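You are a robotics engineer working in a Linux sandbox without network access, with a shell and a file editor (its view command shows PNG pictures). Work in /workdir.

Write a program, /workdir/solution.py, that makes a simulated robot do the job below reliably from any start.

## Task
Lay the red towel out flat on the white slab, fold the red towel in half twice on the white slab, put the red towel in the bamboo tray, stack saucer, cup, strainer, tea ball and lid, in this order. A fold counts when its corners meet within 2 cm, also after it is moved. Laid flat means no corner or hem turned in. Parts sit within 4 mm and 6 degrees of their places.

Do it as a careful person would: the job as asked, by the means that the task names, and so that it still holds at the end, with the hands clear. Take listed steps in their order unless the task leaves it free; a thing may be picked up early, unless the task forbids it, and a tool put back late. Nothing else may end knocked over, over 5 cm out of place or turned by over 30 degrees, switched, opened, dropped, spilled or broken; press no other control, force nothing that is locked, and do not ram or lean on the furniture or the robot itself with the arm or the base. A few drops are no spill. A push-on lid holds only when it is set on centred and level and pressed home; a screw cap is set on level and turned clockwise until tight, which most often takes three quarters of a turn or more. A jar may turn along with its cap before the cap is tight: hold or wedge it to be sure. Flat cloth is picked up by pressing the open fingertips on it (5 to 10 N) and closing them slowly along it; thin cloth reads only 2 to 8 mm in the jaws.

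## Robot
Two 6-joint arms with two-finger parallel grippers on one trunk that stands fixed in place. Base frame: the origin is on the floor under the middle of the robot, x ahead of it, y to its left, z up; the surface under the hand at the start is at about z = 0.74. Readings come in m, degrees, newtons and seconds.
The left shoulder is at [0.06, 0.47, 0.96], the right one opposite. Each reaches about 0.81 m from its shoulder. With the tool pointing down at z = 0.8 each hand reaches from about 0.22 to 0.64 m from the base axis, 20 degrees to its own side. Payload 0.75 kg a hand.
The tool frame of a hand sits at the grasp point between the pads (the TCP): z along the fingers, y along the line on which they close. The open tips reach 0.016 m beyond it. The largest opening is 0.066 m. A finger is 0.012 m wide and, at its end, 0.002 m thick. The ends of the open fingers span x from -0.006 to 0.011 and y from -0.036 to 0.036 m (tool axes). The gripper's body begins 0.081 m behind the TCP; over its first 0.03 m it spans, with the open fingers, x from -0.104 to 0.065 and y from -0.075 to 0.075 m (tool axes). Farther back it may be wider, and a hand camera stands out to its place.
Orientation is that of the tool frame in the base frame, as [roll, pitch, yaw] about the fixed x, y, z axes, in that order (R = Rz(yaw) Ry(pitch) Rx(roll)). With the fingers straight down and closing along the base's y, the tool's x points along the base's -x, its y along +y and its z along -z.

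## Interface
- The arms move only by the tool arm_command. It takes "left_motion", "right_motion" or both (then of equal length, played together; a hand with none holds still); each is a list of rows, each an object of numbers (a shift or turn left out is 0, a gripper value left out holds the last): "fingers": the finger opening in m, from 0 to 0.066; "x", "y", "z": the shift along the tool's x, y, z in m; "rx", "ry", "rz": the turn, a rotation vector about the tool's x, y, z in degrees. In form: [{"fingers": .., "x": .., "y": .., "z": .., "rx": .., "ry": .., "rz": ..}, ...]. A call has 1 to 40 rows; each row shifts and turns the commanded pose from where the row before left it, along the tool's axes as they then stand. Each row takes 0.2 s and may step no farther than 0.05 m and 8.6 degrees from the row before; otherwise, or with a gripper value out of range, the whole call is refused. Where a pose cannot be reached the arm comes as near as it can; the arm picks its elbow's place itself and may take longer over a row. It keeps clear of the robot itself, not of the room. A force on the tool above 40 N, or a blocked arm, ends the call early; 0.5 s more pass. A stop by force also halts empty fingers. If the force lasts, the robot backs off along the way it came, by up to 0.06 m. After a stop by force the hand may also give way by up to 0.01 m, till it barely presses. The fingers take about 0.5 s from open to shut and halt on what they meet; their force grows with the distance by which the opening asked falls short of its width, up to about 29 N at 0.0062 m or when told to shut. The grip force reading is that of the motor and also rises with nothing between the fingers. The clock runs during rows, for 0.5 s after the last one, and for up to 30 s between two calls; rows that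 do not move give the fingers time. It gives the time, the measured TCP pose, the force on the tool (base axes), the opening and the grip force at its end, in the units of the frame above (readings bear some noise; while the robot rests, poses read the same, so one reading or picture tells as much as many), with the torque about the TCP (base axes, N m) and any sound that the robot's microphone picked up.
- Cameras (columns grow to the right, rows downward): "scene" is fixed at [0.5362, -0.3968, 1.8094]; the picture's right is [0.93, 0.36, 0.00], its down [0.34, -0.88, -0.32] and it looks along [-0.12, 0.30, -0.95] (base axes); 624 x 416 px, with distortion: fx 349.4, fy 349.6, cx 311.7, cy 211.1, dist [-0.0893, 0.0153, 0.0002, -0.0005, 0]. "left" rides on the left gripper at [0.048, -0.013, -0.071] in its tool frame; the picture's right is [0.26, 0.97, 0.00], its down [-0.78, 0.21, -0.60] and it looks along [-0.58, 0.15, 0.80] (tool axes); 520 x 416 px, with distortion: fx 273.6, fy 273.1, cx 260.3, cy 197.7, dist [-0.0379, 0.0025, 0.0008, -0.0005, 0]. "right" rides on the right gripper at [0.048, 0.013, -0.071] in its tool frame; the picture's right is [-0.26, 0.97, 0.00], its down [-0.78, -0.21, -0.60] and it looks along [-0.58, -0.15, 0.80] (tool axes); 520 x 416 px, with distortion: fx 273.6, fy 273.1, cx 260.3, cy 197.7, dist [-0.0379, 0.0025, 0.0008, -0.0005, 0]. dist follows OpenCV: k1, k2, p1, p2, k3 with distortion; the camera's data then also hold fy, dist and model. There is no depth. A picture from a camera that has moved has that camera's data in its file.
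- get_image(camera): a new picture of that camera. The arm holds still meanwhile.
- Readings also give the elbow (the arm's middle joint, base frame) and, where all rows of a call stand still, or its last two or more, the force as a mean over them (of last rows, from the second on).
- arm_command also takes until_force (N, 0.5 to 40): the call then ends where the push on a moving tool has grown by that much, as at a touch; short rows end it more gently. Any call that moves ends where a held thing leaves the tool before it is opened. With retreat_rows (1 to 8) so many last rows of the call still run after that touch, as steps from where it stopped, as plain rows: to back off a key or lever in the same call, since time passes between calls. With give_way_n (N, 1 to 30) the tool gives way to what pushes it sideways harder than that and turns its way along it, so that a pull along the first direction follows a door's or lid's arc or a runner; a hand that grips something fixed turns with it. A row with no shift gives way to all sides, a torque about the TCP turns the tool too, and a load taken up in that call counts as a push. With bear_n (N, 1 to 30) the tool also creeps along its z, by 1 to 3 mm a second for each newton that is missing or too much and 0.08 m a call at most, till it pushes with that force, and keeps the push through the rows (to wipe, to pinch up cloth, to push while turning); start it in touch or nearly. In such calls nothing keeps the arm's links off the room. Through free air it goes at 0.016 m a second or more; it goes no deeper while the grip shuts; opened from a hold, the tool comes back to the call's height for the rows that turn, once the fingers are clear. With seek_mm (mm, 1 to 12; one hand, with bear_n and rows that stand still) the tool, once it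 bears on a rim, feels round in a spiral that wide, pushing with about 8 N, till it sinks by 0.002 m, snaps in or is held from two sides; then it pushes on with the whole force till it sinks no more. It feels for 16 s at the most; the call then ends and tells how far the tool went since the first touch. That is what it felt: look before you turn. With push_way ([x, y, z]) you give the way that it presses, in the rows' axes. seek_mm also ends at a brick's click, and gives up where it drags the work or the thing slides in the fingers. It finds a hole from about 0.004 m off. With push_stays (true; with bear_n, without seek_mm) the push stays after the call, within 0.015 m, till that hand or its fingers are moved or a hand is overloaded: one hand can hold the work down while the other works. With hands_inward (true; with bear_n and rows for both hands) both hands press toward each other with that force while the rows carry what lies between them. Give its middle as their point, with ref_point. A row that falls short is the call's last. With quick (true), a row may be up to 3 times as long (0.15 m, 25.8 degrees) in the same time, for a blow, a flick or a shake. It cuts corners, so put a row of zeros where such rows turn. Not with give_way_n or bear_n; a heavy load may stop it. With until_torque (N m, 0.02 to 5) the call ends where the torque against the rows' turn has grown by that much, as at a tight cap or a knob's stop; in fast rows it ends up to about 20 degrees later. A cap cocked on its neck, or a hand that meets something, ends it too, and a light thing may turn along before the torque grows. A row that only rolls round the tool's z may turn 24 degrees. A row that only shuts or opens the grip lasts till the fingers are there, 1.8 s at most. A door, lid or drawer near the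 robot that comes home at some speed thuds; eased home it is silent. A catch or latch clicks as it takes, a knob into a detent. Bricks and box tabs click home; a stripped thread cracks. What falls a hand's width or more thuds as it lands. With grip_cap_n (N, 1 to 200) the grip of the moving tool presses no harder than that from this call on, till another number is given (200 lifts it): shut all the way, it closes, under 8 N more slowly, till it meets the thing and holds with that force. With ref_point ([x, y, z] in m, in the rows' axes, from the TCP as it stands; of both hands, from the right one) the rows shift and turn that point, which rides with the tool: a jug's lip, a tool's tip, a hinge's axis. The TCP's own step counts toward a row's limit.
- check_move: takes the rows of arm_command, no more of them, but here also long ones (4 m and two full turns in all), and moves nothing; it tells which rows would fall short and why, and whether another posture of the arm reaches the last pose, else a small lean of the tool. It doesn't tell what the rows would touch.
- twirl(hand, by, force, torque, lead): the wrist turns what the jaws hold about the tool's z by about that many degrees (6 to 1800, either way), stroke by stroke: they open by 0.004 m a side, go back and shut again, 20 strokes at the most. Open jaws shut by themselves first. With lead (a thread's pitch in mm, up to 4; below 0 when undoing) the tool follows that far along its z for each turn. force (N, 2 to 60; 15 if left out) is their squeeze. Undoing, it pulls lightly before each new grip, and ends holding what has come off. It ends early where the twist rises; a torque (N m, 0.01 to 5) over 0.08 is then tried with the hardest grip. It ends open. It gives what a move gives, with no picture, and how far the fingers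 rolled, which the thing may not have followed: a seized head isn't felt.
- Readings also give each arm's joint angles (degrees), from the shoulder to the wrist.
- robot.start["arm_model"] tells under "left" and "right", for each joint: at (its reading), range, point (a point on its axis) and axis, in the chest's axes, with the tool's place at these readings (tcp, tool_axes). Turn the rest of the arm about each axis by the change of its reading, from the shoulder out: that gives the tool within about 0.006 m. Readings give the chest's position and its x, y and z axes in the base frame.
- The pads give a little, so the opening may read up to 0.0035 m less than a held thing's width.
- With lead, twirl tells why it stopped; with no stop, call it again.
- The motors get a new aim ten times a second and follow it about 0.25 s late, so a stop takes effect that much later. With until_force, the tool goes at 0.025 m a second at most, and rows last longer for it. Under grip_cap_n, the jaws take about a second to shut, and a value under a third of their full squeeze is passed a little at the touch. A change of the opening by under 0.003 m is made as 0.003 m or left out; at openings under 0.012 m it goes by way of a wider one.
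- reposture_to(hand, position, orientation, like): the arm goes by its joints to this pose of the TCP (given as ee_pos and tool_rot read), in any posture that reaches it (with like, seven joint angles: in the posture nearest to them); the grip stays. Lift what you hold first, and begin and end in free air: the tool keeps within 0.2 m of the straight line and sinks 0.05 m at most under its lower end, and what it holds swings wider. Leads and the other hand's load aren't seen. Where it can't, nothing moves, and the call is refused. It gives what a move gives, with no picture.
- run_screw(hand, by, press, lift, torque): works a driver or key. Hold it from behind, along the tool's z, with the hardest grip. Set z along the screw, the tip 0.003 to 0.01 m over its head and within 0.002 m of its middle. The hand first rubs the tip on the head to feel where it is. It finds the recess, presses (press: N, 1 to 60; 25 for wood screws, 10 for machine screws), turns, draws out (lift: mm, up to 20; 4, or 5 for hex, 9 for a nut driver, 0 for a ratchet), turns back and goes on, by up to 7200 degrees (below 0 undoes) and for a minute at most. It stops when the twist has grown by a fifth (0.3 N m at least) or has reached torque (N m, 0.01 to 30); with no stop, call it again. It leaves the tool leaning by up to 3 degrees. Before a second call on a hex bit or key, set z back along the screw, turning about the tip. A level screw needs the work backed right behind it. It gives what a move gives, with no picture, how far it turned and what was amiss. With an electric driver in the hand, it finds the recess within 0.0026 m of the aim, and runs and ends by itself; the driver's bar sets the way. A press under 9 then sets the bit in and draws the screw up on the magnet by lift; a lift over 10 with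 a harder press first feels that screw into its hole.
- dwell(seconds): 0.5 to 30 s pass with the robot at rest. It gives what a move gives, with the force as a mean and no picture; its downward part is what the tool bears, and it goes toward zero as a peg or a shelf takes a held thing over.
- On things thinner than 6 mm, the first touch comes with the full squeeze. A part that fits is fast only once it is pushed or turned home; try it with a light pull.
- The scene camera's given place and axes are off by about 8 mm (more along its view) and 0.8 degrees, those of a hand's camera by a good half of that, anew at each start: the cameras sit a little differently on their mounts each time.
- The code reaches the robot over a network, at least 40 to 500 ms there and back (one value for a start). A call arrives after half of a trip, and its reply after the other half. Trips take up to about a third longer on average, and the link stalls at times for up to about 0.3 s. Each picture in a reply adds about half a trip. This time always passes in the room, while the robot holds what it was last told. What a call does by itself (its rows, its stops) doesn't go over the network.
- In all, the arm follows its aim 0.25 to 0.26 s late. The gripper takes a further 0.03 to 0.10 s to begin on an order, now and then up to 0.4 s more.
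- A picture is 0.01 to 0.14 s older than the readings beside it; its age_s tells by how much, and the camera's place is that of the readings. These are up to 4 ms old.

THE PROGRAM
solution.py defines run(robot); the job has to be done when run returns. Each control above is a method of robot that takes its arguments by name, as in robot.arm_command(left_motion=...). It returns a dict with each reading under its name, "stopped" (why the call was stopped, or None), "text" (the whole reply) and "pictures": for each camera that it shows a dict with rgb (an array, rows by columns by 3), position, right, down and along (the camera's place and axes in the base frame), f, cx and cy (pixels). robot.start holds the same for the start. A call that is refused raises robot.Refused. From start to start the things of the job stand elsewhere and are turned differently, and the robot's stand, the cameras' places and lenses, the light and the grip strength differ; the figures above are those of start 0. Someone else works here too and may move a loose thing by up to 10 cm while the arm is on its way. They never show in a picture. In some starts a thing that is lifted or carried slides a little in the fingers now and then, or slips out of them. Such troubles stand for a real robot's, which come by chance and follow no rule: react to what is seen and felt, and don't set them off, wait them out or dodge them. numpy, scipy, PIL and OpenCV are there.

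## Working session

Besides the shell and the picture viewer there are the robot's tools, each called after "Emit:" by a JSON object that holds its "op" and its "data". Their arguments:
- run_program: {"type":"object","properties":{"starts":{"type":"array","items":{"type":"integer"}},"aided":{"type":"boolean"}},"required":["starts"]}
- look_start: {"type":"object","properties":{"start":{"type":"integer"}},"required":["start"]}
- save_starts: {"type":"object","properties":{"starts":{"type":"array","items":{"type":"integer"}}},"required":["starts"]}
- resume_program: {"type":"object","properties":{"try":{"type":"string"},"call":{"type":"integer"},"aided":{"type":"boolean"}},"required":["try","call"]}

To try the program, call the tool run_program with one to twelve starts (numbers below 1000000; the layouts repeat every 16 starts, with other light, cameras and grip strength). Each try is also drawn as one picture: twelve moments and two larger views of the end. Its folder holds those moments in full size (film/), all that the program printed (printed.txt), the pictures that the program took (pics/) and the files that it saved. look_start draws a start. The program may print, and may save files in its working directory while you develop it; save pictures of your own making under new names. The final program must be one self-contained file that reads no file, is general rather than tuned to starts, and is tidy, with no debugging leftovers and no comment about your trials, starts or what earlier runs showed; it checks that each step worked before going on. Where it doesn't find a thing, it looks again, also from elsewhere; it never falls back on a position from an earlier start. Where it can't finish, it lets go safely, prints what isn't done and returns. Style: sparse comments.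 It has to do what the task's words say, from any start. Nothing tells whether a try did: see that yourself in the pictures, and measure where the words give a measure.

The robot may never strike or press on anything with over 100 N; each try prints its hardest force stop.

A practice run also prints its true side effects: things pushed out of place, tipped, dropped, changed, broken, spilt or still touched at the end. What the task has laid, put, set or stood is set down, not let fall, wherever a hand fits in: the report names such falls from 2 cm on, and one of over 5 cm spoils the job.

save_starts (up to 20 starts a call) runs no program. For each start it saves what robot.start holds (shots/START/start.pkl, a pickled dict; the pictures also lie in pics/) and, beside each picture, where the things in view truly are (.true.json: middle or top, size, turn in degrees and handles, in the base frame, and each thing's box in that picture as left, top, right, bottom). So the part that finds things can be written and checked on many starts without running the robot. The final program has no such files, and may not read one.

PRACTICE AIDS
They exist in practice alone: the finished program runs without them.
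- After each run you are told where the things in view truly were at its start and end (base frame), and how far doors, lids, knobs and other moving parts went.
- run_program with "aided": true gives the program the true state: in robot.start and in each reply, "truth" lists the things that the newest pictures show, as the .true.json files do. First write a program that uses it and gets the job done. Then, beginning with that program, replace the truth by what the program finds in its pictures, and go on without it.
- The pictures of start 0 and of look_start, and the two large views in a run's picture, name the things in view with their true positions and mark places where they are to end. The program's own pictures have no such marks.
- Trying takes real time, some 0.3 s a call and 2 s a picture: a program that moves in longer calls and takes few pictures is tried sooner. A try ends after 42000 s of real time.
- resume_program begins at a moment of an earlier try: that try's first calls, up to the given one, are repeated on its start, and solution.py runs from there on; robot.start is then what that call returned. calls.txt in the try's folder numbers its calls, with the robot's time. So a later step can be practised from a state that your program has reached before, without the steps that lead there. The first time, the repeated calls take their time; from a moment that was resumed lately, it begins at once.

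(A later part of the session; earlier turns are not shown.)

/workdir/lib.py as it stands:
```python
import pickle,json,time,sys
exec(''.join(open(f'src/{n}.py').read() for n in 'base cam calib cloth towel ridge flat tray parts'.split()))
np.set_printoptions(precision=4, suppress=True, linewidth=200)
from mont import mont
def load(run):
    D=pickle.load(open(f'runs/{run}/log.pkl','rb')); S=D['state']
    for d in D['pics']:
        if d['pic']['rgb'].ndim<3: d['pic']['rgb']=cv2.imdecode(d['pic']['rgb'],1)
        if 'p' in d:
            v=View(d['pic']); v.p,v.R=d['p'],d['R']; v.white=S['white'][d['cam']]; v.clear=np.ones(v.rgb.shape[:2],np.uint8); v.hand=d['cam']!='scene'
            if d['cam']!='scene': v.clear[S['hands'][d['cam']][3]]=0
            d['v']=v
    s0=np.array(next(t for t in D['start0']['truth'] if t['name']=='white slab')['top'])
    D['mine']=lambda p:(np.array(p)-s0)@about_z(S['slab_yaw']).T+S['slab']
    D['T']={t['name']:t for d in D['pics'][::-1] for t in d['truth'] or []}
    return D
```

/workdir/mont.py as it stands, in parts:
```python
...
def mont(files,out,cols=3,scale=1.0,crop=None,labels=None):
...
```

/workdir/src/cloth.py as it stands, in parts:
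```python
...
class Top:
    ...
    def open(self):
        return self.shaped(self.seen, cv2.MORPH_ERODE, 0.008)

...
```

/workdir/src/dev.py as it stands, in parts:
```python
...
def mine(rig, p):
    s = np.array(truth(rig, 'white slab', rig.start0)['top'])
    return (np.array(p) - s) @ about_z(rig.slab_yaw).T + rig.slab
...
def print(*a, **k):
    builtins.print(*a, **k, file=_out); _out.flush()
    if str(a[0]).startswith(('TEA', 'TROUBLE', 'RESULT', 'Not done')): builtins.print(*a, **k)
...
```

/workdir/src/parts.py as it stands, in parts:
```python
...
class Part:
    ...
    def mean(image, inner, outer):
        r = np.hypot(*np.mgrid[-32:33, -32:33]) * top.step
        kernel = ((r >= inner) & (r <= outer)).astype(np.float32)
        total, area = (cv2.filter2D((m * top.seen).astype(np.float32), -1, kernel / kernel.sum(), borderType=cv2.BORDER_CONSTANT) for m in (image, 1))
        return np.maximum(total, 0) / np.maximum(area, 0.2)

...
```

```bash
cd /workdir && cat d2.py && python3 d2.py 165; grep -h -A1 "^CHECK" runs/165*/mine.txt | grep -v "^--" | paste - - | grep -v "pairs 3[0-9][0-9]" | cut -c1-200
```

```text
import sys,glob,re,numpy as np
# per fold 2: along/lateral positions of bottom, inner front, inner rear, top
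for pat in sys.argv[1:]:
  for f in sorted(glob.glob(f'runs/{pat}_start*/mine.txt')):
    ev=[]
    for l in open(f):
        m=re.match(r'(\w+) t=\d+ pairs.* all (\d+) (\[\[.*?\]\])(.*)',l)
        if m: ev.append((m[1],int(m[2]),np.array(eval(m[3])),m[4]))
    idx=[i for i,e in enumerate(ev) if e[0]=='spun']+[len(ev)]
    for a,b in zip(idx,idx[1:]):
        E=ev[a:b]; E=E[:next((i for i,e in enumerate(E) if e[0]=='flat'),len(E))]
        k=next((i for i,e in enumerate(E) if e[0]=='raised'),None)
        if k is None or k>2 or not any(e[0]=='laid' for e in E): continue
        c=E[0][2]; front=[i for i in range(4) if c[i,0]>0]
        fl=[e for e in ev[:a] if e[0]=='flat']
        laid=next(e for e in E if e[0]=='laid')[2]
        if fl: top=[i for i in range(4) if fl[-1][2][i,0]<0]
        else: top=[0,1] if c[0,2]+c[1,2]>c[2,2]+c[3,2] else [2,3]
        o=[next(i for i in range(4) if (i in top)==t and (i in front)==fr) for t,fr in ((1,1),(0,1),(0,0),(1,0))]
        s='%s%-3s sh%+3d'%(f[5:8],f[14:-9],(c[o[0],0]+c[o[3],0]-c[o[1],0]-c[o[2],0])/2)
        n=0
        for e in E[1:]:
            if e[0]=='FOLD':
                n+=1
                if n!=2: continue
            elif e[0] not in('pinched','touch','laid','freed') or n: continue
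            p=e[2][o]; L=np.abs(p[:,0]); s+=' %s %s'%(e[0][0],''.join('%+3d'%v for v in L-L[3]))
            if e[0] in('freed','FOLD'): s+=' y'+''.join('%+3d'%v for v in p[:3,1]-p[3,1])+' z%d'%np.ptp(p[:,2])
            s=s.replace(' +0 ',' ') if 0 else s
            if e[0]!='pinched': s+=' (%d)'%e[1]
        print(s)
16544  sh +3 p +11+11 +4 +0 t  -6 -2 -1 +0 (18) l  -6 -2 +0 +0 (18) f -21 -5 -2 +0 y+12+10 +6 z10 (26) F  -8 +1 +4 +0 y+10 +8 +3 z11 (17)
16545  sh +2 p  +8 +8 +3 +0 t -11 +4 +5 +0 (22) l -10 +4 +4 +0 (22) f  +0+13+15 +0 y +2-10-12 z9 (22) F  +1+15+12 +0 y +3 -8-11 z9 (20)
16546  sh -6 p  +5 +6-12 +0 t  -4 +3 -6 +0 (23) l  -7 +1 -9 +0 (23) f  -9 -1-10 +0 y-15-17-22 z3 (24) F  -1 +0-12 +0 y-15-16-19 z5 (23)
16547  sh -7 p  -3 +4 -3 +0 t -19 +4 +4 +0 (24) l -20 +3 +3 +0 (24) f -28 -2 -1 +0 y +6 +1 +1 z3 (30) F  -6 +0 +0 +0 y +2 +2 +2 z6 (9)
16548  sh +4 p  +4 +6 +6 +0 t  -6 +9+10 +0 (17) l  -6+10+10 +0 (17) f  -8 +8 +9 +0 y -2 -7 +0 z6 (18) F  -7 +8 +9 +0 y -2 -9 -2 z6 (17)
16549  sh +0 p  -1 +0 +2 +0 t -10 -4 +2 +0 (13) l -11 -4 +1 +0 (13) f -19 -9 +1 +0 y +5 +4 +4 z3 (20) F  -8 -3 +3 +0 y +5 +4 +3 z5 (11)
16550  sh +2 p  +6 +5 +6 +0 t  +1 +6 +7 +0 (13) l  +3 +7 +8 +0 (14) f  -4 +3 +6 +0 y +7 +3 +4 z12 (15) F  +0 +4 +5 +0 y +5 +1 +2 z12 (13)
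16551  sh -3 p  +3 +7 -2 +0 t -11 +7 +7 +0 (19) l -11 +7 +8 +0 (19) f -21 +0 +2 +0 y +5 -1 +1 z10 (24) F -11 +4 +5 +0 y +3 -1 +0 z12 (17)
16552  sh -2 p  +2 +4 -1 +0 t -19 +7 +7 +0 (28) l -20 +5 +5 +0 (29) f -25 +2 +3 +0 y +5 -6 -6 z10 (31) F -13 +4 +4 +0 y +5 -6 -5 z9 (21)
16554  sh -1 p  -2 +3 +4 +0 t -19 -1 +4 +0 (23) l -18 +1 +5 +0 (23) f -18 +0 +3 +0 y +1 -5 +1 z5 (22) F  +1 +3 +3 +0 y -5 -5 +1 z13 (14)
16555  sh -2 p  +2 +8 +2 +0 t -16+11+10 +0 (30) l -12+11 +9 +0 (30) f -16 +9+10 +0 y+13 +8 -5 z8 (32) F  +2+20+20 +0 y +8 +1-13 z11 (30)
CHECK True [[2, -2, 1, 3], [1, 6, 7, 13]]	FOLD t=436 pairs 26 10 cross 16 7 all 26 [[-76, 74, 1], [-95, 58, 11], [-94, 64, 9], [-91, 69, 1]]
CHECK False [[-14, -11, -7, -3], [5, 5, 5, 10]]	FOLD t=472 pairs 17 9 cross 9 6 all 17 [[-80, 74, 7], [-88, 64, 18], [-92, 67, 14], [-89, 72, 7]]
CHECK True [[14, 13, 9, 4], [1, 10, 13, 10]]	FOLD t=806 pairs 6 5 cross 18 19 all 22 [[-88, 72, 1], [-88, 70, 7], [-102, 57, 10], [-101, 60, 6]]
CHECK True [[10, 10, 7, 4], [1, 5, 9, 13]]	FOLD t=847 pairs 6 5 cross 19 17 all 20 [[-89, 73, 7], [-88, 70, 12], [-100, 59, 16], [-103, 62, 13]]
CHECK True [[9, 6, 6, 2], [8, 13, 18, 18]]	FOLD t=502 pairs 17 10 cross 24 8 all 24 [[-91, 74, 4], [-82, 60, 1], [-90, 57, 2], [-81, 52, 4]]
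CHECK False [[9, 11, 12, 9], [2, 8, 13, 17]]	FOLD t=538 pairs 16 12 cross 23 2 all 23 [[-94, 74, 12], [-93, 59, 7], [-94, 58, 9], [-82, 55, 10]]
CHECK True [[7, 3, 3, 3], [2, 3, 6, 7]]	FOLD t=530 pairs 2 30 cross 27 2 all 30 [[-98, 64, 1], [-98, 63, 3], [-100, 62, 4], [-72, 72, 1]]
CHECK True [[3, 1, 3, 5], [3, 2, 1, 3]]	FOLD t=582 pairs 2 9 cross 7 2 all 9 [[-100, 67, 10], [-100, 67, 12], [-100, 65, 13], [-94, 67, 7]]
CHECK True [[2, 3, 4, 3], [-4, 2, 5, 3]]	FOLD t=839 pairs 7 11 cross 9 17 all 18 [[-96, 66, 3], [-94, 59, 1], [-79, 67, 1], [-88, 68, 7]]
CHECK False [[13, 12, 9, 7], [-5, 0, 2, 2]]	FOLD t=886 pairs 7 10 cross 10 17 all 17 [[-101, 66, 9], [-100, 59, 7], [-85, 66, 7], [-92, 68, 13]]
CHECK True [[5, 3, 3, 3], [0, 2, 4, 8]]	FOLD t=520 pairs 11 19 cross 4 10 all 20 [[-100, 65, 3], [-89, 67, 4], [-80, 69, 2], [-97, 61, 5]]
CHECK True [[8, 6, 2, -2], [2, 3, 3, 5]]	FOLD t=556 pairs 6 11 cross 5 6 all 11 [[-101, 64, 10], [-95, 65, 10], [-90, 66, 7], [-98, 61, 12]]
CHECK True [[3, 2, 3, 2], [7, 8, 7, 9]]	FOLD t=414 pairs 15 11 cross 8 7 all 15 [[-86, 72, 1], [-90, 64, 13], [-96, 68, 11], [-93, 67, 1]]
CHECK False [[5, 4, -38, -37], [-61, 6, 4, 5]]	FOLD t=454 pairs 13 10 cross 5 6 all 13 [[-81, 70, 7], [-81, 65, 19], [-86, 67, 17], [-85, 66, 7]]
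CHECK True [[4, 5, 2, 3], [0, 3, 5, 10]]	FOLD t=368 pairs 24 3 cross 9 22 all 24 [[-96, 64, 11], [-75, 70, 1], [-96, 63, 1], [-98, 65, 2]]
CHECK True [[8, 8, 7, 5], [3, 5, 3, 5]]	FOLD t=406 pairs 17 2 cross 10 15 all 17 [[-95, 65, 19], [-84, 68, 7], [-99, 64, 8], [-100, 65, 10]]
CHECK True [[10, 7, 4, 4], [0, 5, 6, 7]]	FOLD t=665 pairs 6 28 cross 29 8 all 31 [[-98, 59, 1], [-99, 60, 7], [-97, 66, 11], [-73, 74, 1]]
CHECK True [[9, 7, 7, 5], [4, 2, 3, 6]]	FOLD t=707 pairs 5 17 cross 21 8 all 21 [[-100, 64, 7], [-100, 65, 12], [-96, 70, 16], [-83, 75, 7]]
CHECK True [[7, 5, 4, 3], [3, 8, 9, 8]]	FOLD t=464 pairs 19 7 cross 6 19 all 22 [[-95, 65, 6], [-76, 66, 2], [-94, 60, 1], [-98, 65, 1]]
CHECK True [[2, 5, 5, 7], [3, 6, 7, 9]]	FOLD t=503 pairs 14 8 cross 3 7 all 14 [[-94, 68, 23], [-95, 63, 10], [-97, 63, 17], [-97, 69, 23]]
CHECK True [[3, 6, 6, 0], [-4, 3, 9, 15]]	FOLD t=895 pairs 21 14 cross 12 25 all 32 [[-89, 63, 9], [-75, 78, 5], [-98, 70, 8], [-98, 57, 13]]
CHECK False [[11, 13, 10, 4], [-6, 4, 4, 5]]	FOLD t=935 pairs 10 15 cross 24 21 all 30 [[-83, 67, 14], [-85, 75, 8], [-103, 68, 15], [-103, 54, 19]]
```

```bash
cd /workdir && cat > d3.py <<'E'
import sys,glob,re,numpy as np
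rows={}
for pat in sys.argv[1:]:
  for f in sorted(glob.glob(f'runs/{pat}_start*/mine.txt')):
    ev=[]
    for l in open(f):
        m=re.match(r'(\w+) t=\d+ pairs.* all (\d+) (\[\[.*?\]\])(.*)',l)
        if m: ev.append((m[1],int(m[2]),np.array(eval(m[3])),m[4]))
    idx=[i for i,e in enumerate(ev) if e[0]=='spun']+[len(ev)]
    for a,b in zip(idx,idx[1:]):
        E=ev[a:b]; E=E[:next((i for i,e in enumerate(E) if e[0]=='flat'),len(E))]
        if not any(e[0]=='laid' for e in E): continue
        c=E[0][2]; front=[i for i in range(4) if c[i,0]>0]
        fl=[e for e in ev[:a] if e[0]=='flat']
        if fl: top=[i for i in range(4) if fl[-1][2][i,0]<0]
        else: top=[0,1] if c[0,2]+c[1,2]>c[2,2]+c[3,2] else [2,3]
        o=[next(i for i in range(4) if (i in top)==t and (i in front)==fr) for t,fr in ((1,1),(0,1),(0,0),(1,0))]
        n=0
        for e in E:
            tag=e[0]
            if tag=='FOLD': n+=1; tag+=str(n)
            p=e[2][o]
            rows.setdefault(tag,[]).append((f[5:8]+'s'+f[14:-9],p,e[1],e[3]))
import os
for tag,R in rows.items():
    if os.environ.get('T') and tag not in os.environ['T'].split(','): continue
    P=np.array([r[1] for r in R],float)
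    print('==',tag,'x',P[:,:,0].mean(0).round(),'y',P[:,:,1].mean(0).round(),'z',P[:,:,2].mean(0).round(),'all',[r[2] for r in R])
    if os.environ.get('T'):
        for r in R: print('  ',r[0],' '.join(''.join('%5d'%v for v in r[1][:,k])+' |' for k in range(3)),r[2],r[3][:90])
E
python3 d3.py 165; T=pinched,hang,laid,freed,shut python3 d3.py 165
```

```text
== spun x [ 196.  198. -196. -196.] y [66. 65. 65. 66.] z [4. 2. 2. 5.] all [397, 397, 391, 402, 392, 395, 396, 398, 396, 397, 395]
== pinched x [ 181.  165. -163. -142.] y [44. 45. 83. 83.] z [4. 2. 2. 6.] all [358, 362, 356, 362, 350, 355, 358, 462, 359, 358, 361, 356]
== raised x [ 173.  175. -171. -170.] y [65. 64. 73. 72.] z [4. 2. 2. 6.] all [347, 351, 344, 352, 345, 346, 348, 350, 349, 348, 353]
== hang x [-295. -305. -313. -322.] y [39. 40. 69. 76.] z [41. 55. 61. 54.] all [41, 26, 25, 42, 38, 17, 42, 455, 52, 48, 27, 27]
== touch x [-177. -182. -184. -187.] y [59. 54. 87. 88.] z [ 2. 12. 16.  8.] all [18, 22, 23, 24, 17, 13, 13, 424, 19, 28, 23, 30]
== laid x [-166. -181. -181. -177.] y [75. 68. 68. 71.] z [2. 3. 6. 8.] all [18, 22, 23, 24, 17, 13, 14, 19, 29, 23, 30]
== steered x [-158. -175. -176. -173.] y [74. 68. 67. 70.] z [1. 2. 6. 8.] all [24, 23, 23, 28, 18, 18, 15, 24, 30, 22, 33]
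== freed x [-151. -168. -170. -167.] y [85. 80. 79. 81.] z [2. 2. 6. 8.] all [26, 22, 24, 30, 18, 20, 15, 24, 31, 22, 32]
== FOLD1 x [-78. -95. -96. -93.] y [70. 63. 62. 65.] z [2. 2. 6. 8.] all [26, 22, 24, 30, 18, 20, 15, 24, 31, 22, 32]
== before x [-145. -162. -164. -161.] y [85. 80. 79. 81.] z [2. 2. 6. 8.] all [26, 22, 24, 30, 18, 20, 15, 24, 31, 22, 32]
== shut x [-149. -166. -168. -165.] y [85. 80. 79. 82.] z [1. 2. 6. 8.] all [27, 23, 24, 30, 18, 20, 15, 25, 31, 22, 33]
== entry x [-147. -163. -165. -161.] y [81. 76. 75. 78.] z [2. 3. 6. 8.] all [25, 24, 24, 28, 17, 20, 14, 24, 30, 21, 32]
== down x [-108. -117. -117. -113.] y [67. 63. 62. 65.] z [ 7. 10. 14. 16.] all [17, 20, 22, 10, 16, 11, 13, 18, 20, 14, 30]
== FOLD2 x [-87. -97. -97. -92.] y [69. 64. 63. 67.] z [ 7. 10. 14. 16.] all [17, 20, 23, 9, 17, 11, 13, 17, 21, 14, 30]
== RESULT x [-110. -116. -113.  -75.] y [134. 125. 127. 126.] z [ 7.  9. 11. 11.] all [350, 20, 365, 9, 16, 12, 16, 21, 8, 31]
== pinched x [ 181.  165. -163. -142.] y [44. 45. 83. 83.] z [4. 2. 2. 6.] all [358, 362, 356, 362, 350, 355, 358, 462, 359, 358, 361, 356]
   165s44   182  182 -175 -171 |    66   66   81   80 |     2    1    5    9 | 358  hands [-4, -43, 7] [1, 45, 7] 0.0045 0.0039
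   165s45   183  183 -178 -175 |    60   61   67   72 |     3    1    3    4 | 362  hands [-2, -44, 6] [0, 43, 10] 0.0039 0.003
   165s46   180  181 -163 -175 |    63   61   57   72 |     2    1    1    4 | 356  hands [-2, -44, 6] [1, 44, 7] 0.0022 0.0046
   165s47   176  183 -176 -179 |    65   67   72   69 |     9    3    1    2 | 362  hands [0, -46, 5] [1, 42, 9] 0.0038 0.0035
   165s48   173  175 -175 -169 |    70   72   73   73 |     3    1    1    3 | 350  hands [-2, -46, 5] [1, 43, 6] 0.004 0.0029
   165s49   175  176 -178 -176 |    71   69   78   76 |     2    1    1    3 | 355  hands [-2, -44, 6] [-4, 45, 11] 0.004 0.0036
   165s50   179  178 -179 -173 |    65   61   77   74 |    10    7    5    8 | 358  hands [-3, -47, 5] [-2, 44, 8] 0.004 0.005
   165s50   216   -4  -21  219 |  -203 -178  194  183 |    10    0    1   14 | 462  hands [-2, -170, 2] [2, 167, 2] 0.0023 0.0023
   165s51   179  183 -174 -176 |    66   66   80   76 |     3    1    1    9 | 359  hands [-3, -45, 5] [2, 44, 8] 0.0045 0.0032
   165s52   179  181 -176 -177 |    70   68   73   75 |     3    2    1    8 | 358  hands [0, -44, 6] [0, 44, 9] 0.0036 0.0029
   165s54   175  180 -181 -177 |    65   63   71   70 |     2    1    1    5 | 361  hands [-2, -47, 5] [0, 43, 8] 0.0041 0.0057
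   165s55   175  181 -175 -173 |    67   67   78   76 |     4    3    1    5 | 356  hands [-2, -42, 5] [-1, 44, 11] 0.0018 0.0034
== hang x [-295. -305. -313. -322.] y [39. 40. 69. 76.] z [41. 55. 61. 54.] all [41, 26, 25, 42, 38, 17, 42, 455, 52, 48, 27, 27]
   165s44  -283 -293 -301 -321 |    68   66   58   60 |    39   38   40   52 | 41  hands [-291, -45, 227] [-294, 48, 222] 0.0045 0.0036
   165s45  -300 -311 -321 -322 |    59   48   45   57 |    38   32   38   46 | 26  hands [-293, -44, 228] [-293, 46, 224] 0.0037 0.003
   165s46  -298 -300 -299 -310 |    51   52   41   62 |    36   33   43   50 | 25  hands [-292, -43, 226] [-292, 46, 220] 0.0022 0.0043
   165s47  -281 -298 -310 -320 |    68   67   68   78 |    45   35   45   55 | 42  hands [-292, -44, 225] [-295, 47, 225] 0.0038 0.0035
   165s48  -290 -297 -299 -322 |    69   66   68   78 |    45   39   46   65 | 38  hands [-291, -44, 223] [-293, 47, 223] 0.004 0.0025
   165s49  -304 -317 -317 -317 |    69   68   63   68 |    44   43   41   54 | 17  hands [-292, -43, 225] [-295, 46, 227] 0.0038 0.0036
   165s50  -287 -293 -316 -326 |    38   33   33   31 |    26   27   28   39 | 42  hands [-295, -45, 227] [-295, 45, 210] 0.0036 0.005
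   165s50  -328 -338 -352 -336 |  -192 -188  201  190 |    50  264  277   51 | 455  hands [-332, -170, 272] [-332, 173, 272] 0.0023 0.0023
   165s51  -284 -307 -308 -327 |    71   83   82   94 |    54   48   56   71 | 52  hands [-293, -44, 226] [-297, 48, 234] 0.0037 0.0031
   165s52  -293 -297 -313 -335 |    62   66   67   75 |    38   38   45   57 | 48  hands [-291, -44, 225] [-293, 47, 222] 0.0036 0.0026
   165s54  -292 -293 -297 -311 |    46   51   48   59 |    35   31   33   47 | 27  hands [-293, -44, 226] [-292, 47, 219] 0.0039 0.0051
   165s55  -295 -313 -319 -317 |    58   66   55   65 |    43   36   44   57 | 27  hands [-288, -40, 226] [-294, 46, 224] 0.0018 0.0031
== laid x [-166. -181. -181. -177.] y [75. 68. 68. 71.] z [2. 3. 6. 8.] all [18, 22, 23, 24, 17, 13, 14, 19, 29, 23, 30]
   165s44  -170 -174 -176 -176 |    86   82   79   73 |     1    2    9   11 | 18  hands [-6, -44, 11] [-7, 45, 18] 0.0042 0.0036
   165s45  -175 -189 -189 -185 |    76   64   62   69 |     1    5    9    9 | 22  hands [-5, -49, 7] [-9, 42, 15] 0.0037 0.0034
   165s46  -170 -178 -168 -177 |    55   51   48   68 |     1    2    4    4 | 23  hands [-9, -44, 12] [-8, 45, 15] 0.0022 0.004
   165s47  -162 -185 -185 -182 |    76   68   69   70 |     1    1    3    4 | 24  hands [-7, -50, 8] [-11, 42, 13] 0.0041 0.0032
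   165s48  -157 -173 -173 -163 |    77   70   77   79 |     1    1    3    7 | 17  hands [-2, -48, 11] [-7, 45, 8] 0.0043 0.0022
   165s49  -170 -177 -182 -181 |    74   72   72   69 |     2    4    4    6 | 13  hands [-5, -46, 16] [-9, 46, 16] 0.004 0.0034
   165s50  -176 -180 -181 -173 |    75   71   72   70 |     1    1   11   13 | 14  hands [-3, -45, 11] [-6, 46, 15] 0.004 0.005
   165s51  -168 -186 -187 -179 |    73   66   68   70 |     2    1    2   12 | 19  hands [-5, -46, 11] [-8, 46, 16] 0.0041 0.0031
   165s52  -156 -181 -181 -176 |    84   71   71   80 |     1    1    7   11 | 29  hands [-5, -46, 10] [-6, 45, 12] 0.0042 0.0026
   165s54  -166 -185 -189 -184 |    71   64   69   70 |     3    1    1    6 | 23  hands [-5, -45, 7] [-6, 46, 11] 0.0039 0.005
   165s55  -161 -184 -182 -173 |    81   72   61   67 |     4    9   13    9 | 30  hands [-2, -47, 7] [-4, 43, 16] 0.0018 0.0034
== freed x [-151. -168. -170. -167.] y [85. 80. 79. 81.] z [2. 2. 6. 8.] all [26, 22, 24, 30, 18, 20, 15, 24, 31, 22, 32]
   165s44  -145 -161 -164 -166 |    92   90   86   80 |     1    1    9   11 | 26  hands [21, -50, 66] [27, 43, 70] 0.0498 0.0501
   165s45  -173 -186 -188 -173 |    81   69   67   79 |     1    6   10    7 | 22  hands [20, -47, 65] [32, 48, 65] 0.0496 0.0498
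   165s46  -163 -171 -162 -172 |    60   58   53   75 |     1    2    4    4 | 24  hands [19, -49, 60] [28, 46, 70] 0.0498 0.0505
   165s47  -145 -171 -172 -173 |    82   77   77   76 |     1    1    3    4 | 30  hands [25, -52, 66] [30, 42, 67] 0.0502 0.05
   165s48  -144 -160 -161 -152 |    92   87   94   94 |     1    1    3    7 | 18  hands [21, -48, 63] [29, 46, 68] 0.0497 0.05
   165s49  -152 -162 -172 -171 |    89   88   88   84 |     2    4    3    5 | 20  hands [19, -48, 66] [30, 43, 69] 0.0496 0.0504
   165s50  -159 -166 -169 -163 |    81   77   78   74 |     1    1   11   13 | 15  hands [24, -51, 65] [30, 47, 72] 0.0502 0.0498
   165s51  -147 -168 -170 -168 |    82   76   78   77 |     1    1    2   11 | 24  hands [24, -50, 66] [29, 44, 68] 0.0499 0.0497
   165s52  -140 -167 -168 -165 |    96   85   85   91 |     1    1    7   11 | 31  hands [23, -48, 67] [25, 45, 73] 0.0504 0.0504
   165s54  -156 -174 -177 -174 |    73   67   73   72 |     2    1    1    6 | 22  hands [23, -49, 68] [29, 44, 70] 0.0498 0.0497
   165s55  -140 -165 -166 -156 |   106  101   88   93 |     5    8   13    9 | 32  hands [17, -46, 64] [31, 52, 72] 0.0504 0.0494
== shut x [-149. -166. -168. -165.] y [85. 80. 79. 82.] z [1. 2. 6. 8.] all [27, 23, 24, 30, 18, 20, 15, 25, 31, 22, 33]
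   165s44  -148 -163 -167 -169 |    94   91   88   81 |     1    1    8   10 | 27  hands [-510, -379, 293] [-3, 3, 8] 0.066 0.0042
   165s45  -166 -181 -182 -167 |    81   69   67   79 |     1    6   10    7 | 23  hands [-513, -379, 287] [0, -1, 7] 0.0655 0.0043
   165s46  -162 -170 -161 -171 |    60   57   53   75 |     1    2    4    4 | 24  hands [-510, -380, 288] [3, 3, 8] 0.0658 0.0038
   165s47  -146 -172 -174 -175 |    83   78   77   77 |     1    1    3    4 | 30  hands [-509, -378, 287] [1, 0, 6] 0.0659 0.0049
   165s48  -138 -154 -155 -146 |    92   87   94   94 |     1    1    3    7 | 18  hands [-509, -378, 293] [2, -1, 6] 0.0655 0.0047
   165s49  -151 -160 -171 -169 |    90   89   88   84 |     2    3    3    5 | 20  hands [-510, -379, 295] [2, -1, 7] 0.0655 0.0044
   165s50  -158 -165 -168 -163 |    81   78   77   75 |     1    1   11   13 | 15  hands [-511, -377, 290] [2, -1, 6] 0.066 0.0059
   165s51  -142 -164 -167 -163 |    83   76   78   78 |     1    1    2   11 | 25  hands [-510, -379, 292] [0, -3, 7] 0.0659 0.0042
   165s52  -139 -164 -167 -163 |    97   85   85   92 |     1    1    7   11 | 31  hands [-510, -379, 293] [-1, -1, 9] 0.066 0.0036
   165s54  -158 -175 -180 -176 |    72   67   72   72 |     2    1    1    6 | 22  hands [-511, -380, 289] [-1, 1, 7] 0.0658 0.0045
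   165s55  -135 -159 -160 -151 |   107  101   88   94 |     4    8   13    9 | 33  hands [-509, -379, 291] [3, 0, 7] 0.066 0.0021
```

```bash
cd /workdir && cat raw.py hz.py zz.py | head -90; ls runs | grep ^165
```

```text
import pickle,sys,os,cv2
from mont import mont
# raw.py run:tag,tag|i ... : raw pictures
ims=[];lab=[];W=int(os.environ.get('W',380))
for a in sys.argv[1:]:
    r,ks=a.split(':');D=pickle.load(open(f'runs/{r}/log.pkl','rb'))
    for k in ks.split(','):
        for i in ([int(k)] if k.lstrip('-').isdigit() else [i for i,d in enumerate(D['pics']) if d['tag']==k and d['cam']!='scene']):
            d=D['pics'][i];im=d['pic']['rgb']
            if im.ndim<3: im=cv2.imdecode(im,1)
            im=im[...,::-1] if d['cam']=='scene' else im[::-1,::-1,::-1]
            ims.append(cv2.resize(im,(W,W*4//5),interpolation=cv2.INTER_AREA));lab.append('%s #%d %s'%(r[:3]+r[9:].join('s '),i,d['tag']))
mont(ims,'v/m.png',int(os.environ.get('C',4)),1,labels=lab)
import pickle,sys,os,cv2
from mont import mont
# hz.py run:tag,tag : zoomed right-hand pictures round the fingertips
ims=[];lab=[];S=float(os.environ.get('S',2.2))
for a in sys.argv[1:]:
    r,ks=a.split(':');D=pickle.load(open(f'runs/{r}/log.pkl','rb'))
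    for i,d in enumerate(D['pics']):
        if d['tag'] in ks.split(',') and d['cam'] in os.environ.get('CAM','right'):
            im=cv2.imdecode(d['pic']['rgb'],1)[::-1,::-1,::-1][190:340,150:370]
            ims.append(cv2.resize(im,None,fx=S,fy=S,interpolation=cv2.INTER_CUBIC));lab.append('%s #%d %s'%(r[:3]+r[9:].join('s '),i,d['tag']))
mont(ims,'v/m.png',int(os.environ.get('C',3)),1,labels=lab)
exec(open('lib.py').read())
# zz.py run:i,j ... : big top views centred on the towel
import os
ims=[];lab=[]
for a in sys.argv[1:]:
    r,ks=a.split(':');D=load(r)
    for k in ks.split(','):
        for i in ([int(k)] if k.lstrip('-').isdigit() else [i for i,d in enumerate(D['pics']) if d['tag']==k and d['cam']=='scene']):
            d=D['pics'][i];t=next(t for t in d['truth'] if t['name']=='red towel')
            top=Top(d['v'],at(D['mine'](t['centre']),D['state']['table']+0.001),float(os.environ.get('H',0.23)),float(os.environ.get('ST',0.0011)))
            im=np.ascontiguousarray(np.clip(top.rgb*225,0,255).astype(np.uint8)[...,::-1])
            for c in D['mine'](t['own_corners']): cv2.circle(im,tuple(int(v) for v in top.pixels(c)),3,(0,255,0),1)
            n=len(im);cut=float(os.environ.get('CUT',0.13));ims.append(im[::-1,::-1][int(n*cut):int(n*(1-cut))]);lab.append('%s #%d %s %.2f'%(r[:3]+r[9:].join('s '),i,d['tag'],t['lies_open']))
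mont(ims,'v/m.png',int(os.environ.get('C',3)),1,labels=lab)
165_start44
165_start45
165_start46
165_start47
165_start48
165_start49
165_start50
165_start51
165_start52
165_start53
165_start54
165_start55
```

```bash
cd /workdir && W=380 C=5 python3 raw.py 165_start47:freed,before,shut,entry,down 165_start52:freed,before,shut,entry,down 165_start50:freed,before,shut,entry,down; for s in 47 50 52; do grep -n -E "folded #" runs/165_start$s/mine.txt | cut -c1-220; done
```

```text
61:  [folded #59 t=452] [[476, -203, 4], [477, 190, 1], [472, 196, 2], [473, -195, 9]] open 0.51 top 0.751
80:  [folded #72 t=530] [[545, 0, 1], [545, 1, 3], [545, 3, 4], [539, -26, 1]] open 0.26 top 0.759
91:  [folded #84 t=582] [[468, -399, 10], [468, -399, 12], [466, -399, 13], [468, -405, 7]] open 0.26 top 0.759
60:  [folded #61 t=352] [[478, -182, 12], [469, 205, 8], [471, 210, 5], [470, -183, 8]] open 0.51 top 0.754
79:  [folded #74 t=414] [[544, -13, 1], [539, -6, 13], [545, -2, 11], [543, -5, 1]] open 0.26 top 0.754
90:  [folded #86 t=454] [[444, -422, 7], [439, -422, 19], [442, -417, 17], [441, -418, 7]] open 0.26 top 0.76
193:  [folded #149 t=904] [[479, 213, 3], [470, -171, 2], [468, -177, 1], [479, 215, 1]] open 0.51 top 0.751
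49:  [folded #51 t=345] [[469, -186, 5], [473, 202, 12], [472, 207, 4], [476, -182, 1]] open 0.5 top 0.752
109:  [folded #86 t=590] [[473, -184, 1], [474, 209, 1], [475, 210, 8], [476, -181, 2]] open 0.51 top 0.752
128:  [folded #99 t=665] [[550, -7, 1], [551, -6, 7], [555, -11, 11], [549, -36, 1]] open 0.26 top 0.767
139:  [folded #111 t=707] [[429, -411, 7], [430, -411, 12], [435, -415, 16], [439, -429, 7]] open 0.26 top 0.765
```

View /workdir/v/m.png

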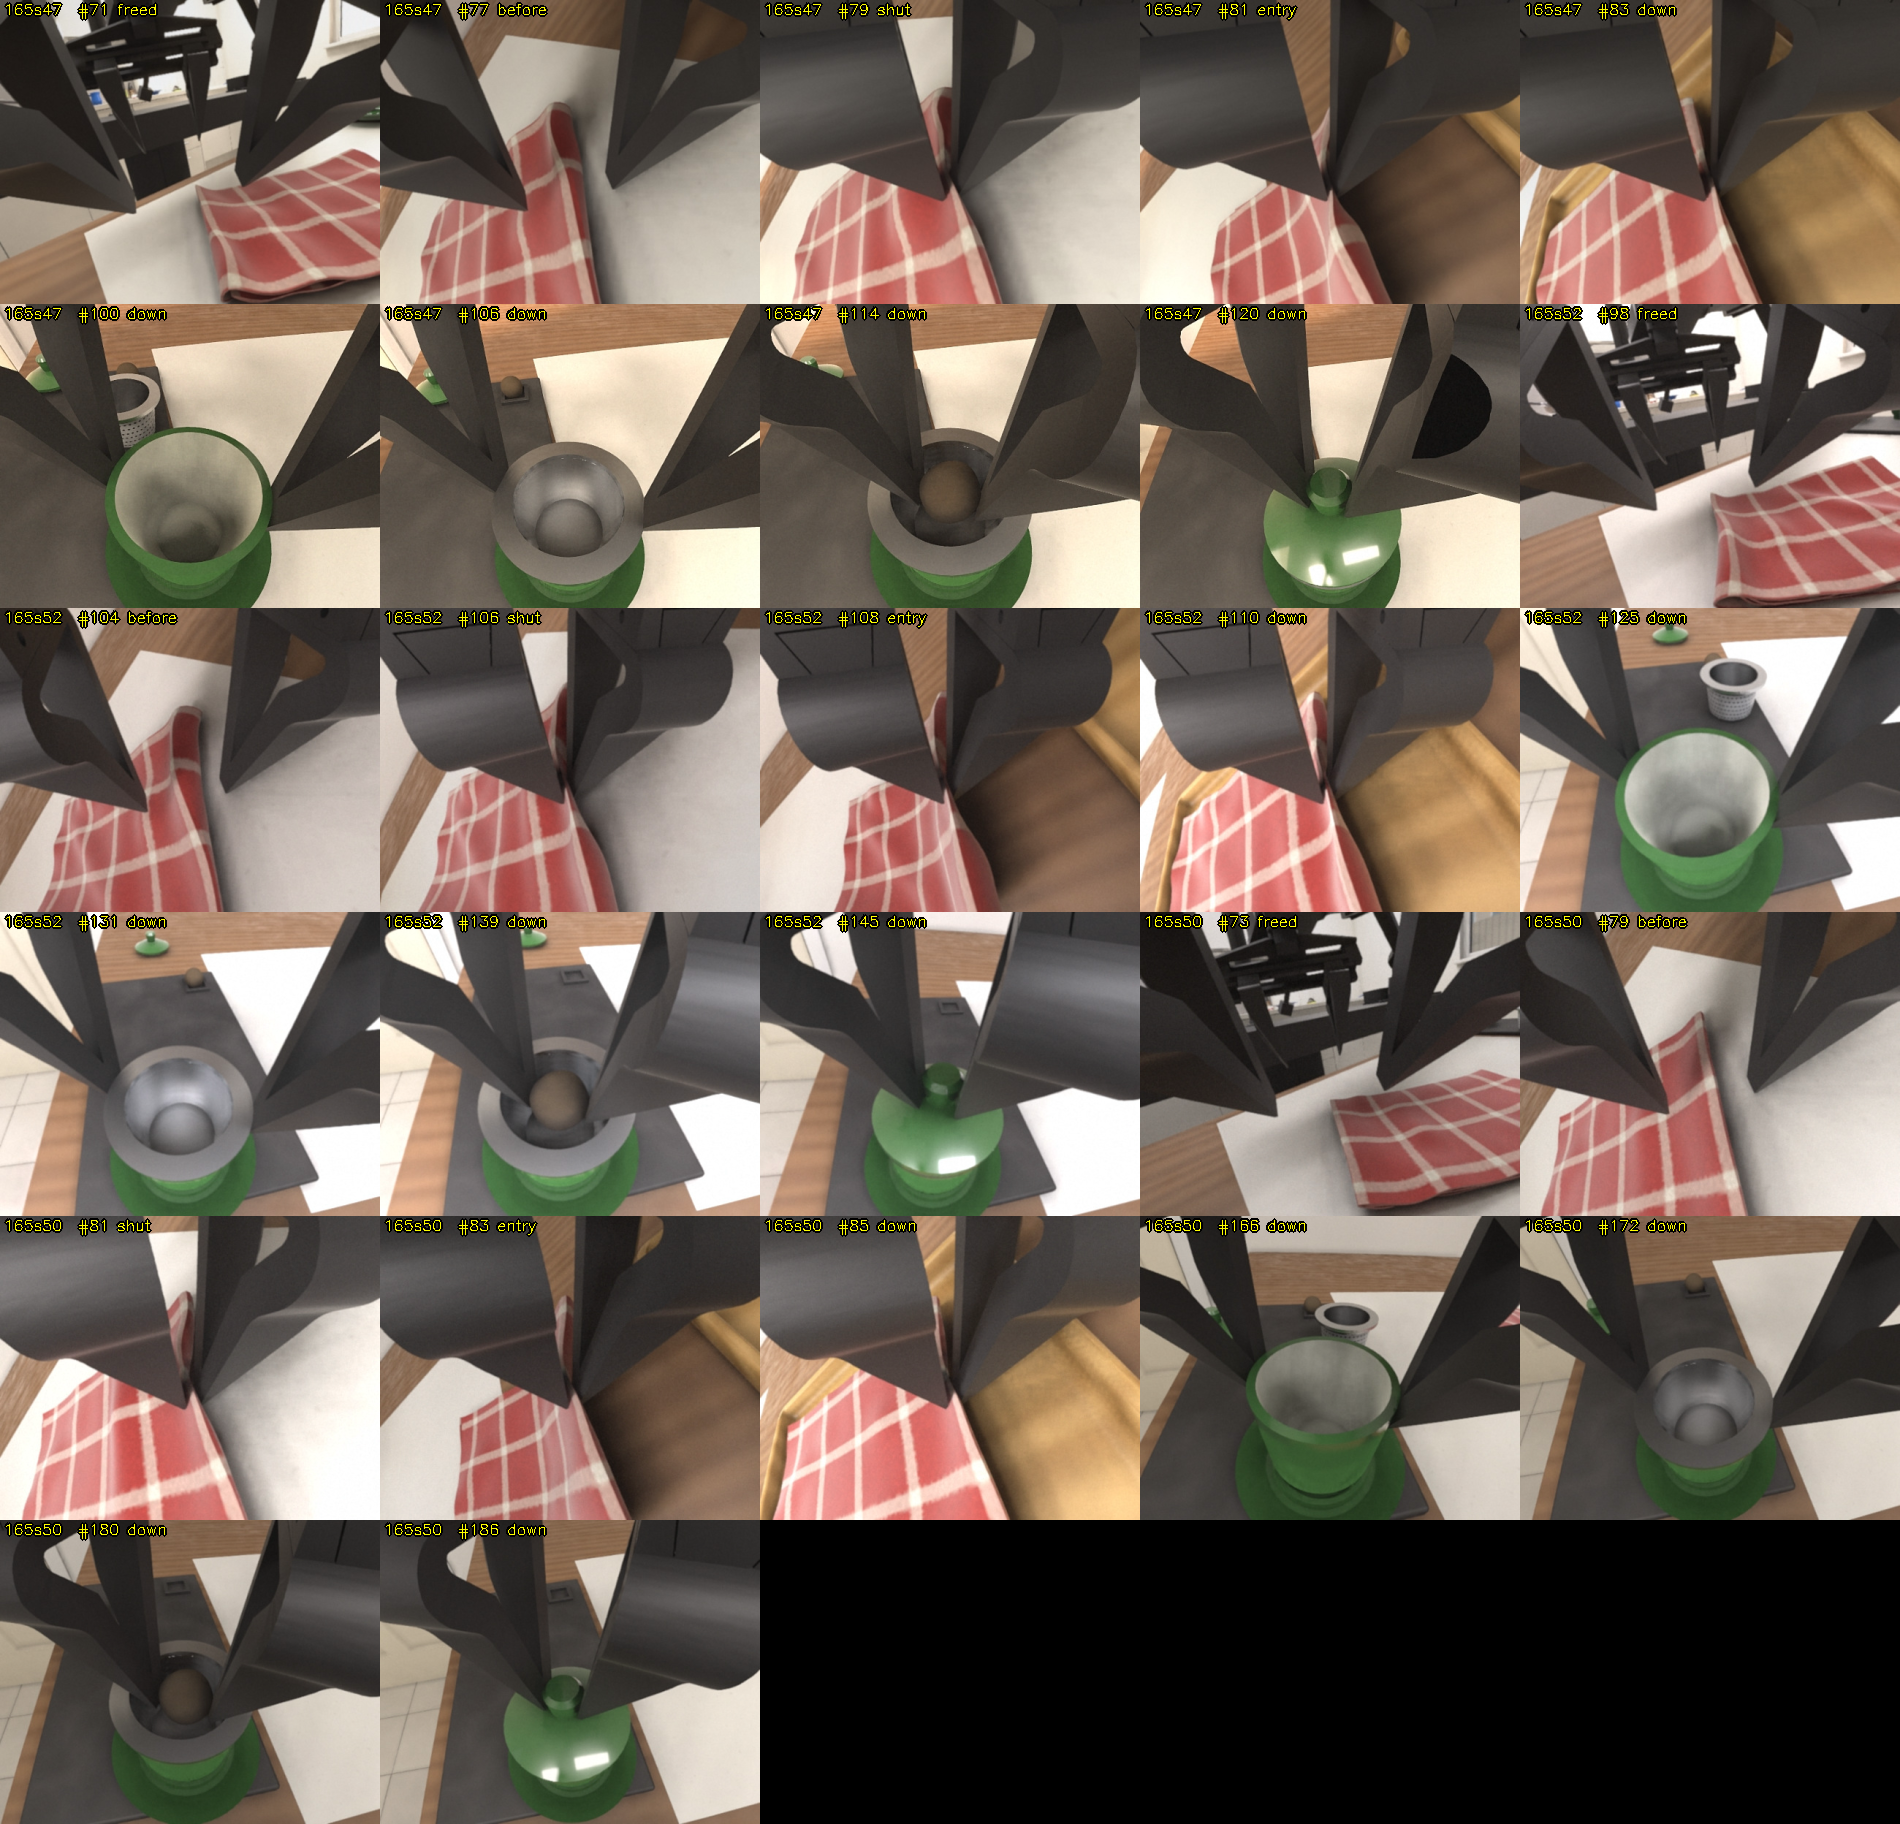

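```bash
cd /workdir && cat > fz.py <<'E'
import pickle,sys,os,cv2
from mont import mont
ims=[];lab=[]
y0,y1,x0,x1=eval(os.environ.get('B','190,416,230,520'))
for a in sys.argv[1:]:
    r,ks=a.split(':');D=pickle.load(open(f'runs/{r}/log.pkl','rb'))
    for i,d in enumerate(D['pics']):
        if (d['tag'] in ks.split(',') or str(i) in ks.split(',')) and d['cam'] in os.environ.get('CAM','right'):
            im=cv2.imdecode(d['pic']['rgb'],1)[::-1,::-1,::-1][y0:y1,x0:x1]
            S=float(os.environ.get('S',2))
            ims.append(cv2.resize(im,None,fx=S,fy=S,interpolation=cv2.INTER_CUBIC));lab.append('%s #%d %s'%(r[:3]+r[9:].join('s '),i,d['tag']))
mont(ims,'v/m.png',int(os.environ.get('C',3)),1,labels=lab)
E
python3 fz.py 165_start{44,47,49,51,52,54}:freed; cp v/m.png v/m2.png; cat cz.py; python3 cz.py 165_start{44,47,51,52}:fold_views
```

```text
exec(open('lib.py').read())
# cz.py run:tag ... : raw hand pictures zoomed on the nearest true corners
import os
ims=[];lab=[];R=int(os.environ.get('R',45));S=int(os.environ.get('W',270))
for a in sys.argv[1:]:
    r,ks=a.split(':');D=load(r)
    for i,d in enumerate(D['pics']):
        if (d['tag'] in ks.split(',') or str(i) in ks.split(',')) and d['cam']!='scene':
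            t=next((t for t in d['truth'] if t['name']=='red towel'),None)
            if not t: continue
            c=D['mine'](t['own_corners']);v=d['v'];k=np.argsort(np.linalg.norm(c-v.p,axis=1));near=c[[j for j in k if dist(c[j],c[k[0]])<0.07]]
            p=v.pixels(near);m=p.mean(0).round().astype(int)
            im=cv2.copyMakeBorder(v.rgb.astype(np.uint8),300,300,300,300,0)[m[1]+300-R:m[1]+300+R,m[0]+300-R:m[0]+300+R]
            if not im.size: continue
            im=cv2.resize(im,(S,S),interpolation=cv2.INTER_CUBIC)
            for q in p: cv2.circle(im,tuple(((q-m+R+.5)*S/2/R).astype(int).tolist()),2,(0,255,0),-1)
            ims.append(np.ascontiguousarray(im[::-1,::-1,::-1]));lab.append('s%s #%d %s %d z%d'%(r[9:],i,d['cam'][0],1000*max(np.linalg.norm(a-b) for a in near for b in near),1000*np.ptp(near[:,2])))
mont(ims,'v/m.png',int(os.environ.get('C',6)),1,labels=lab)
```

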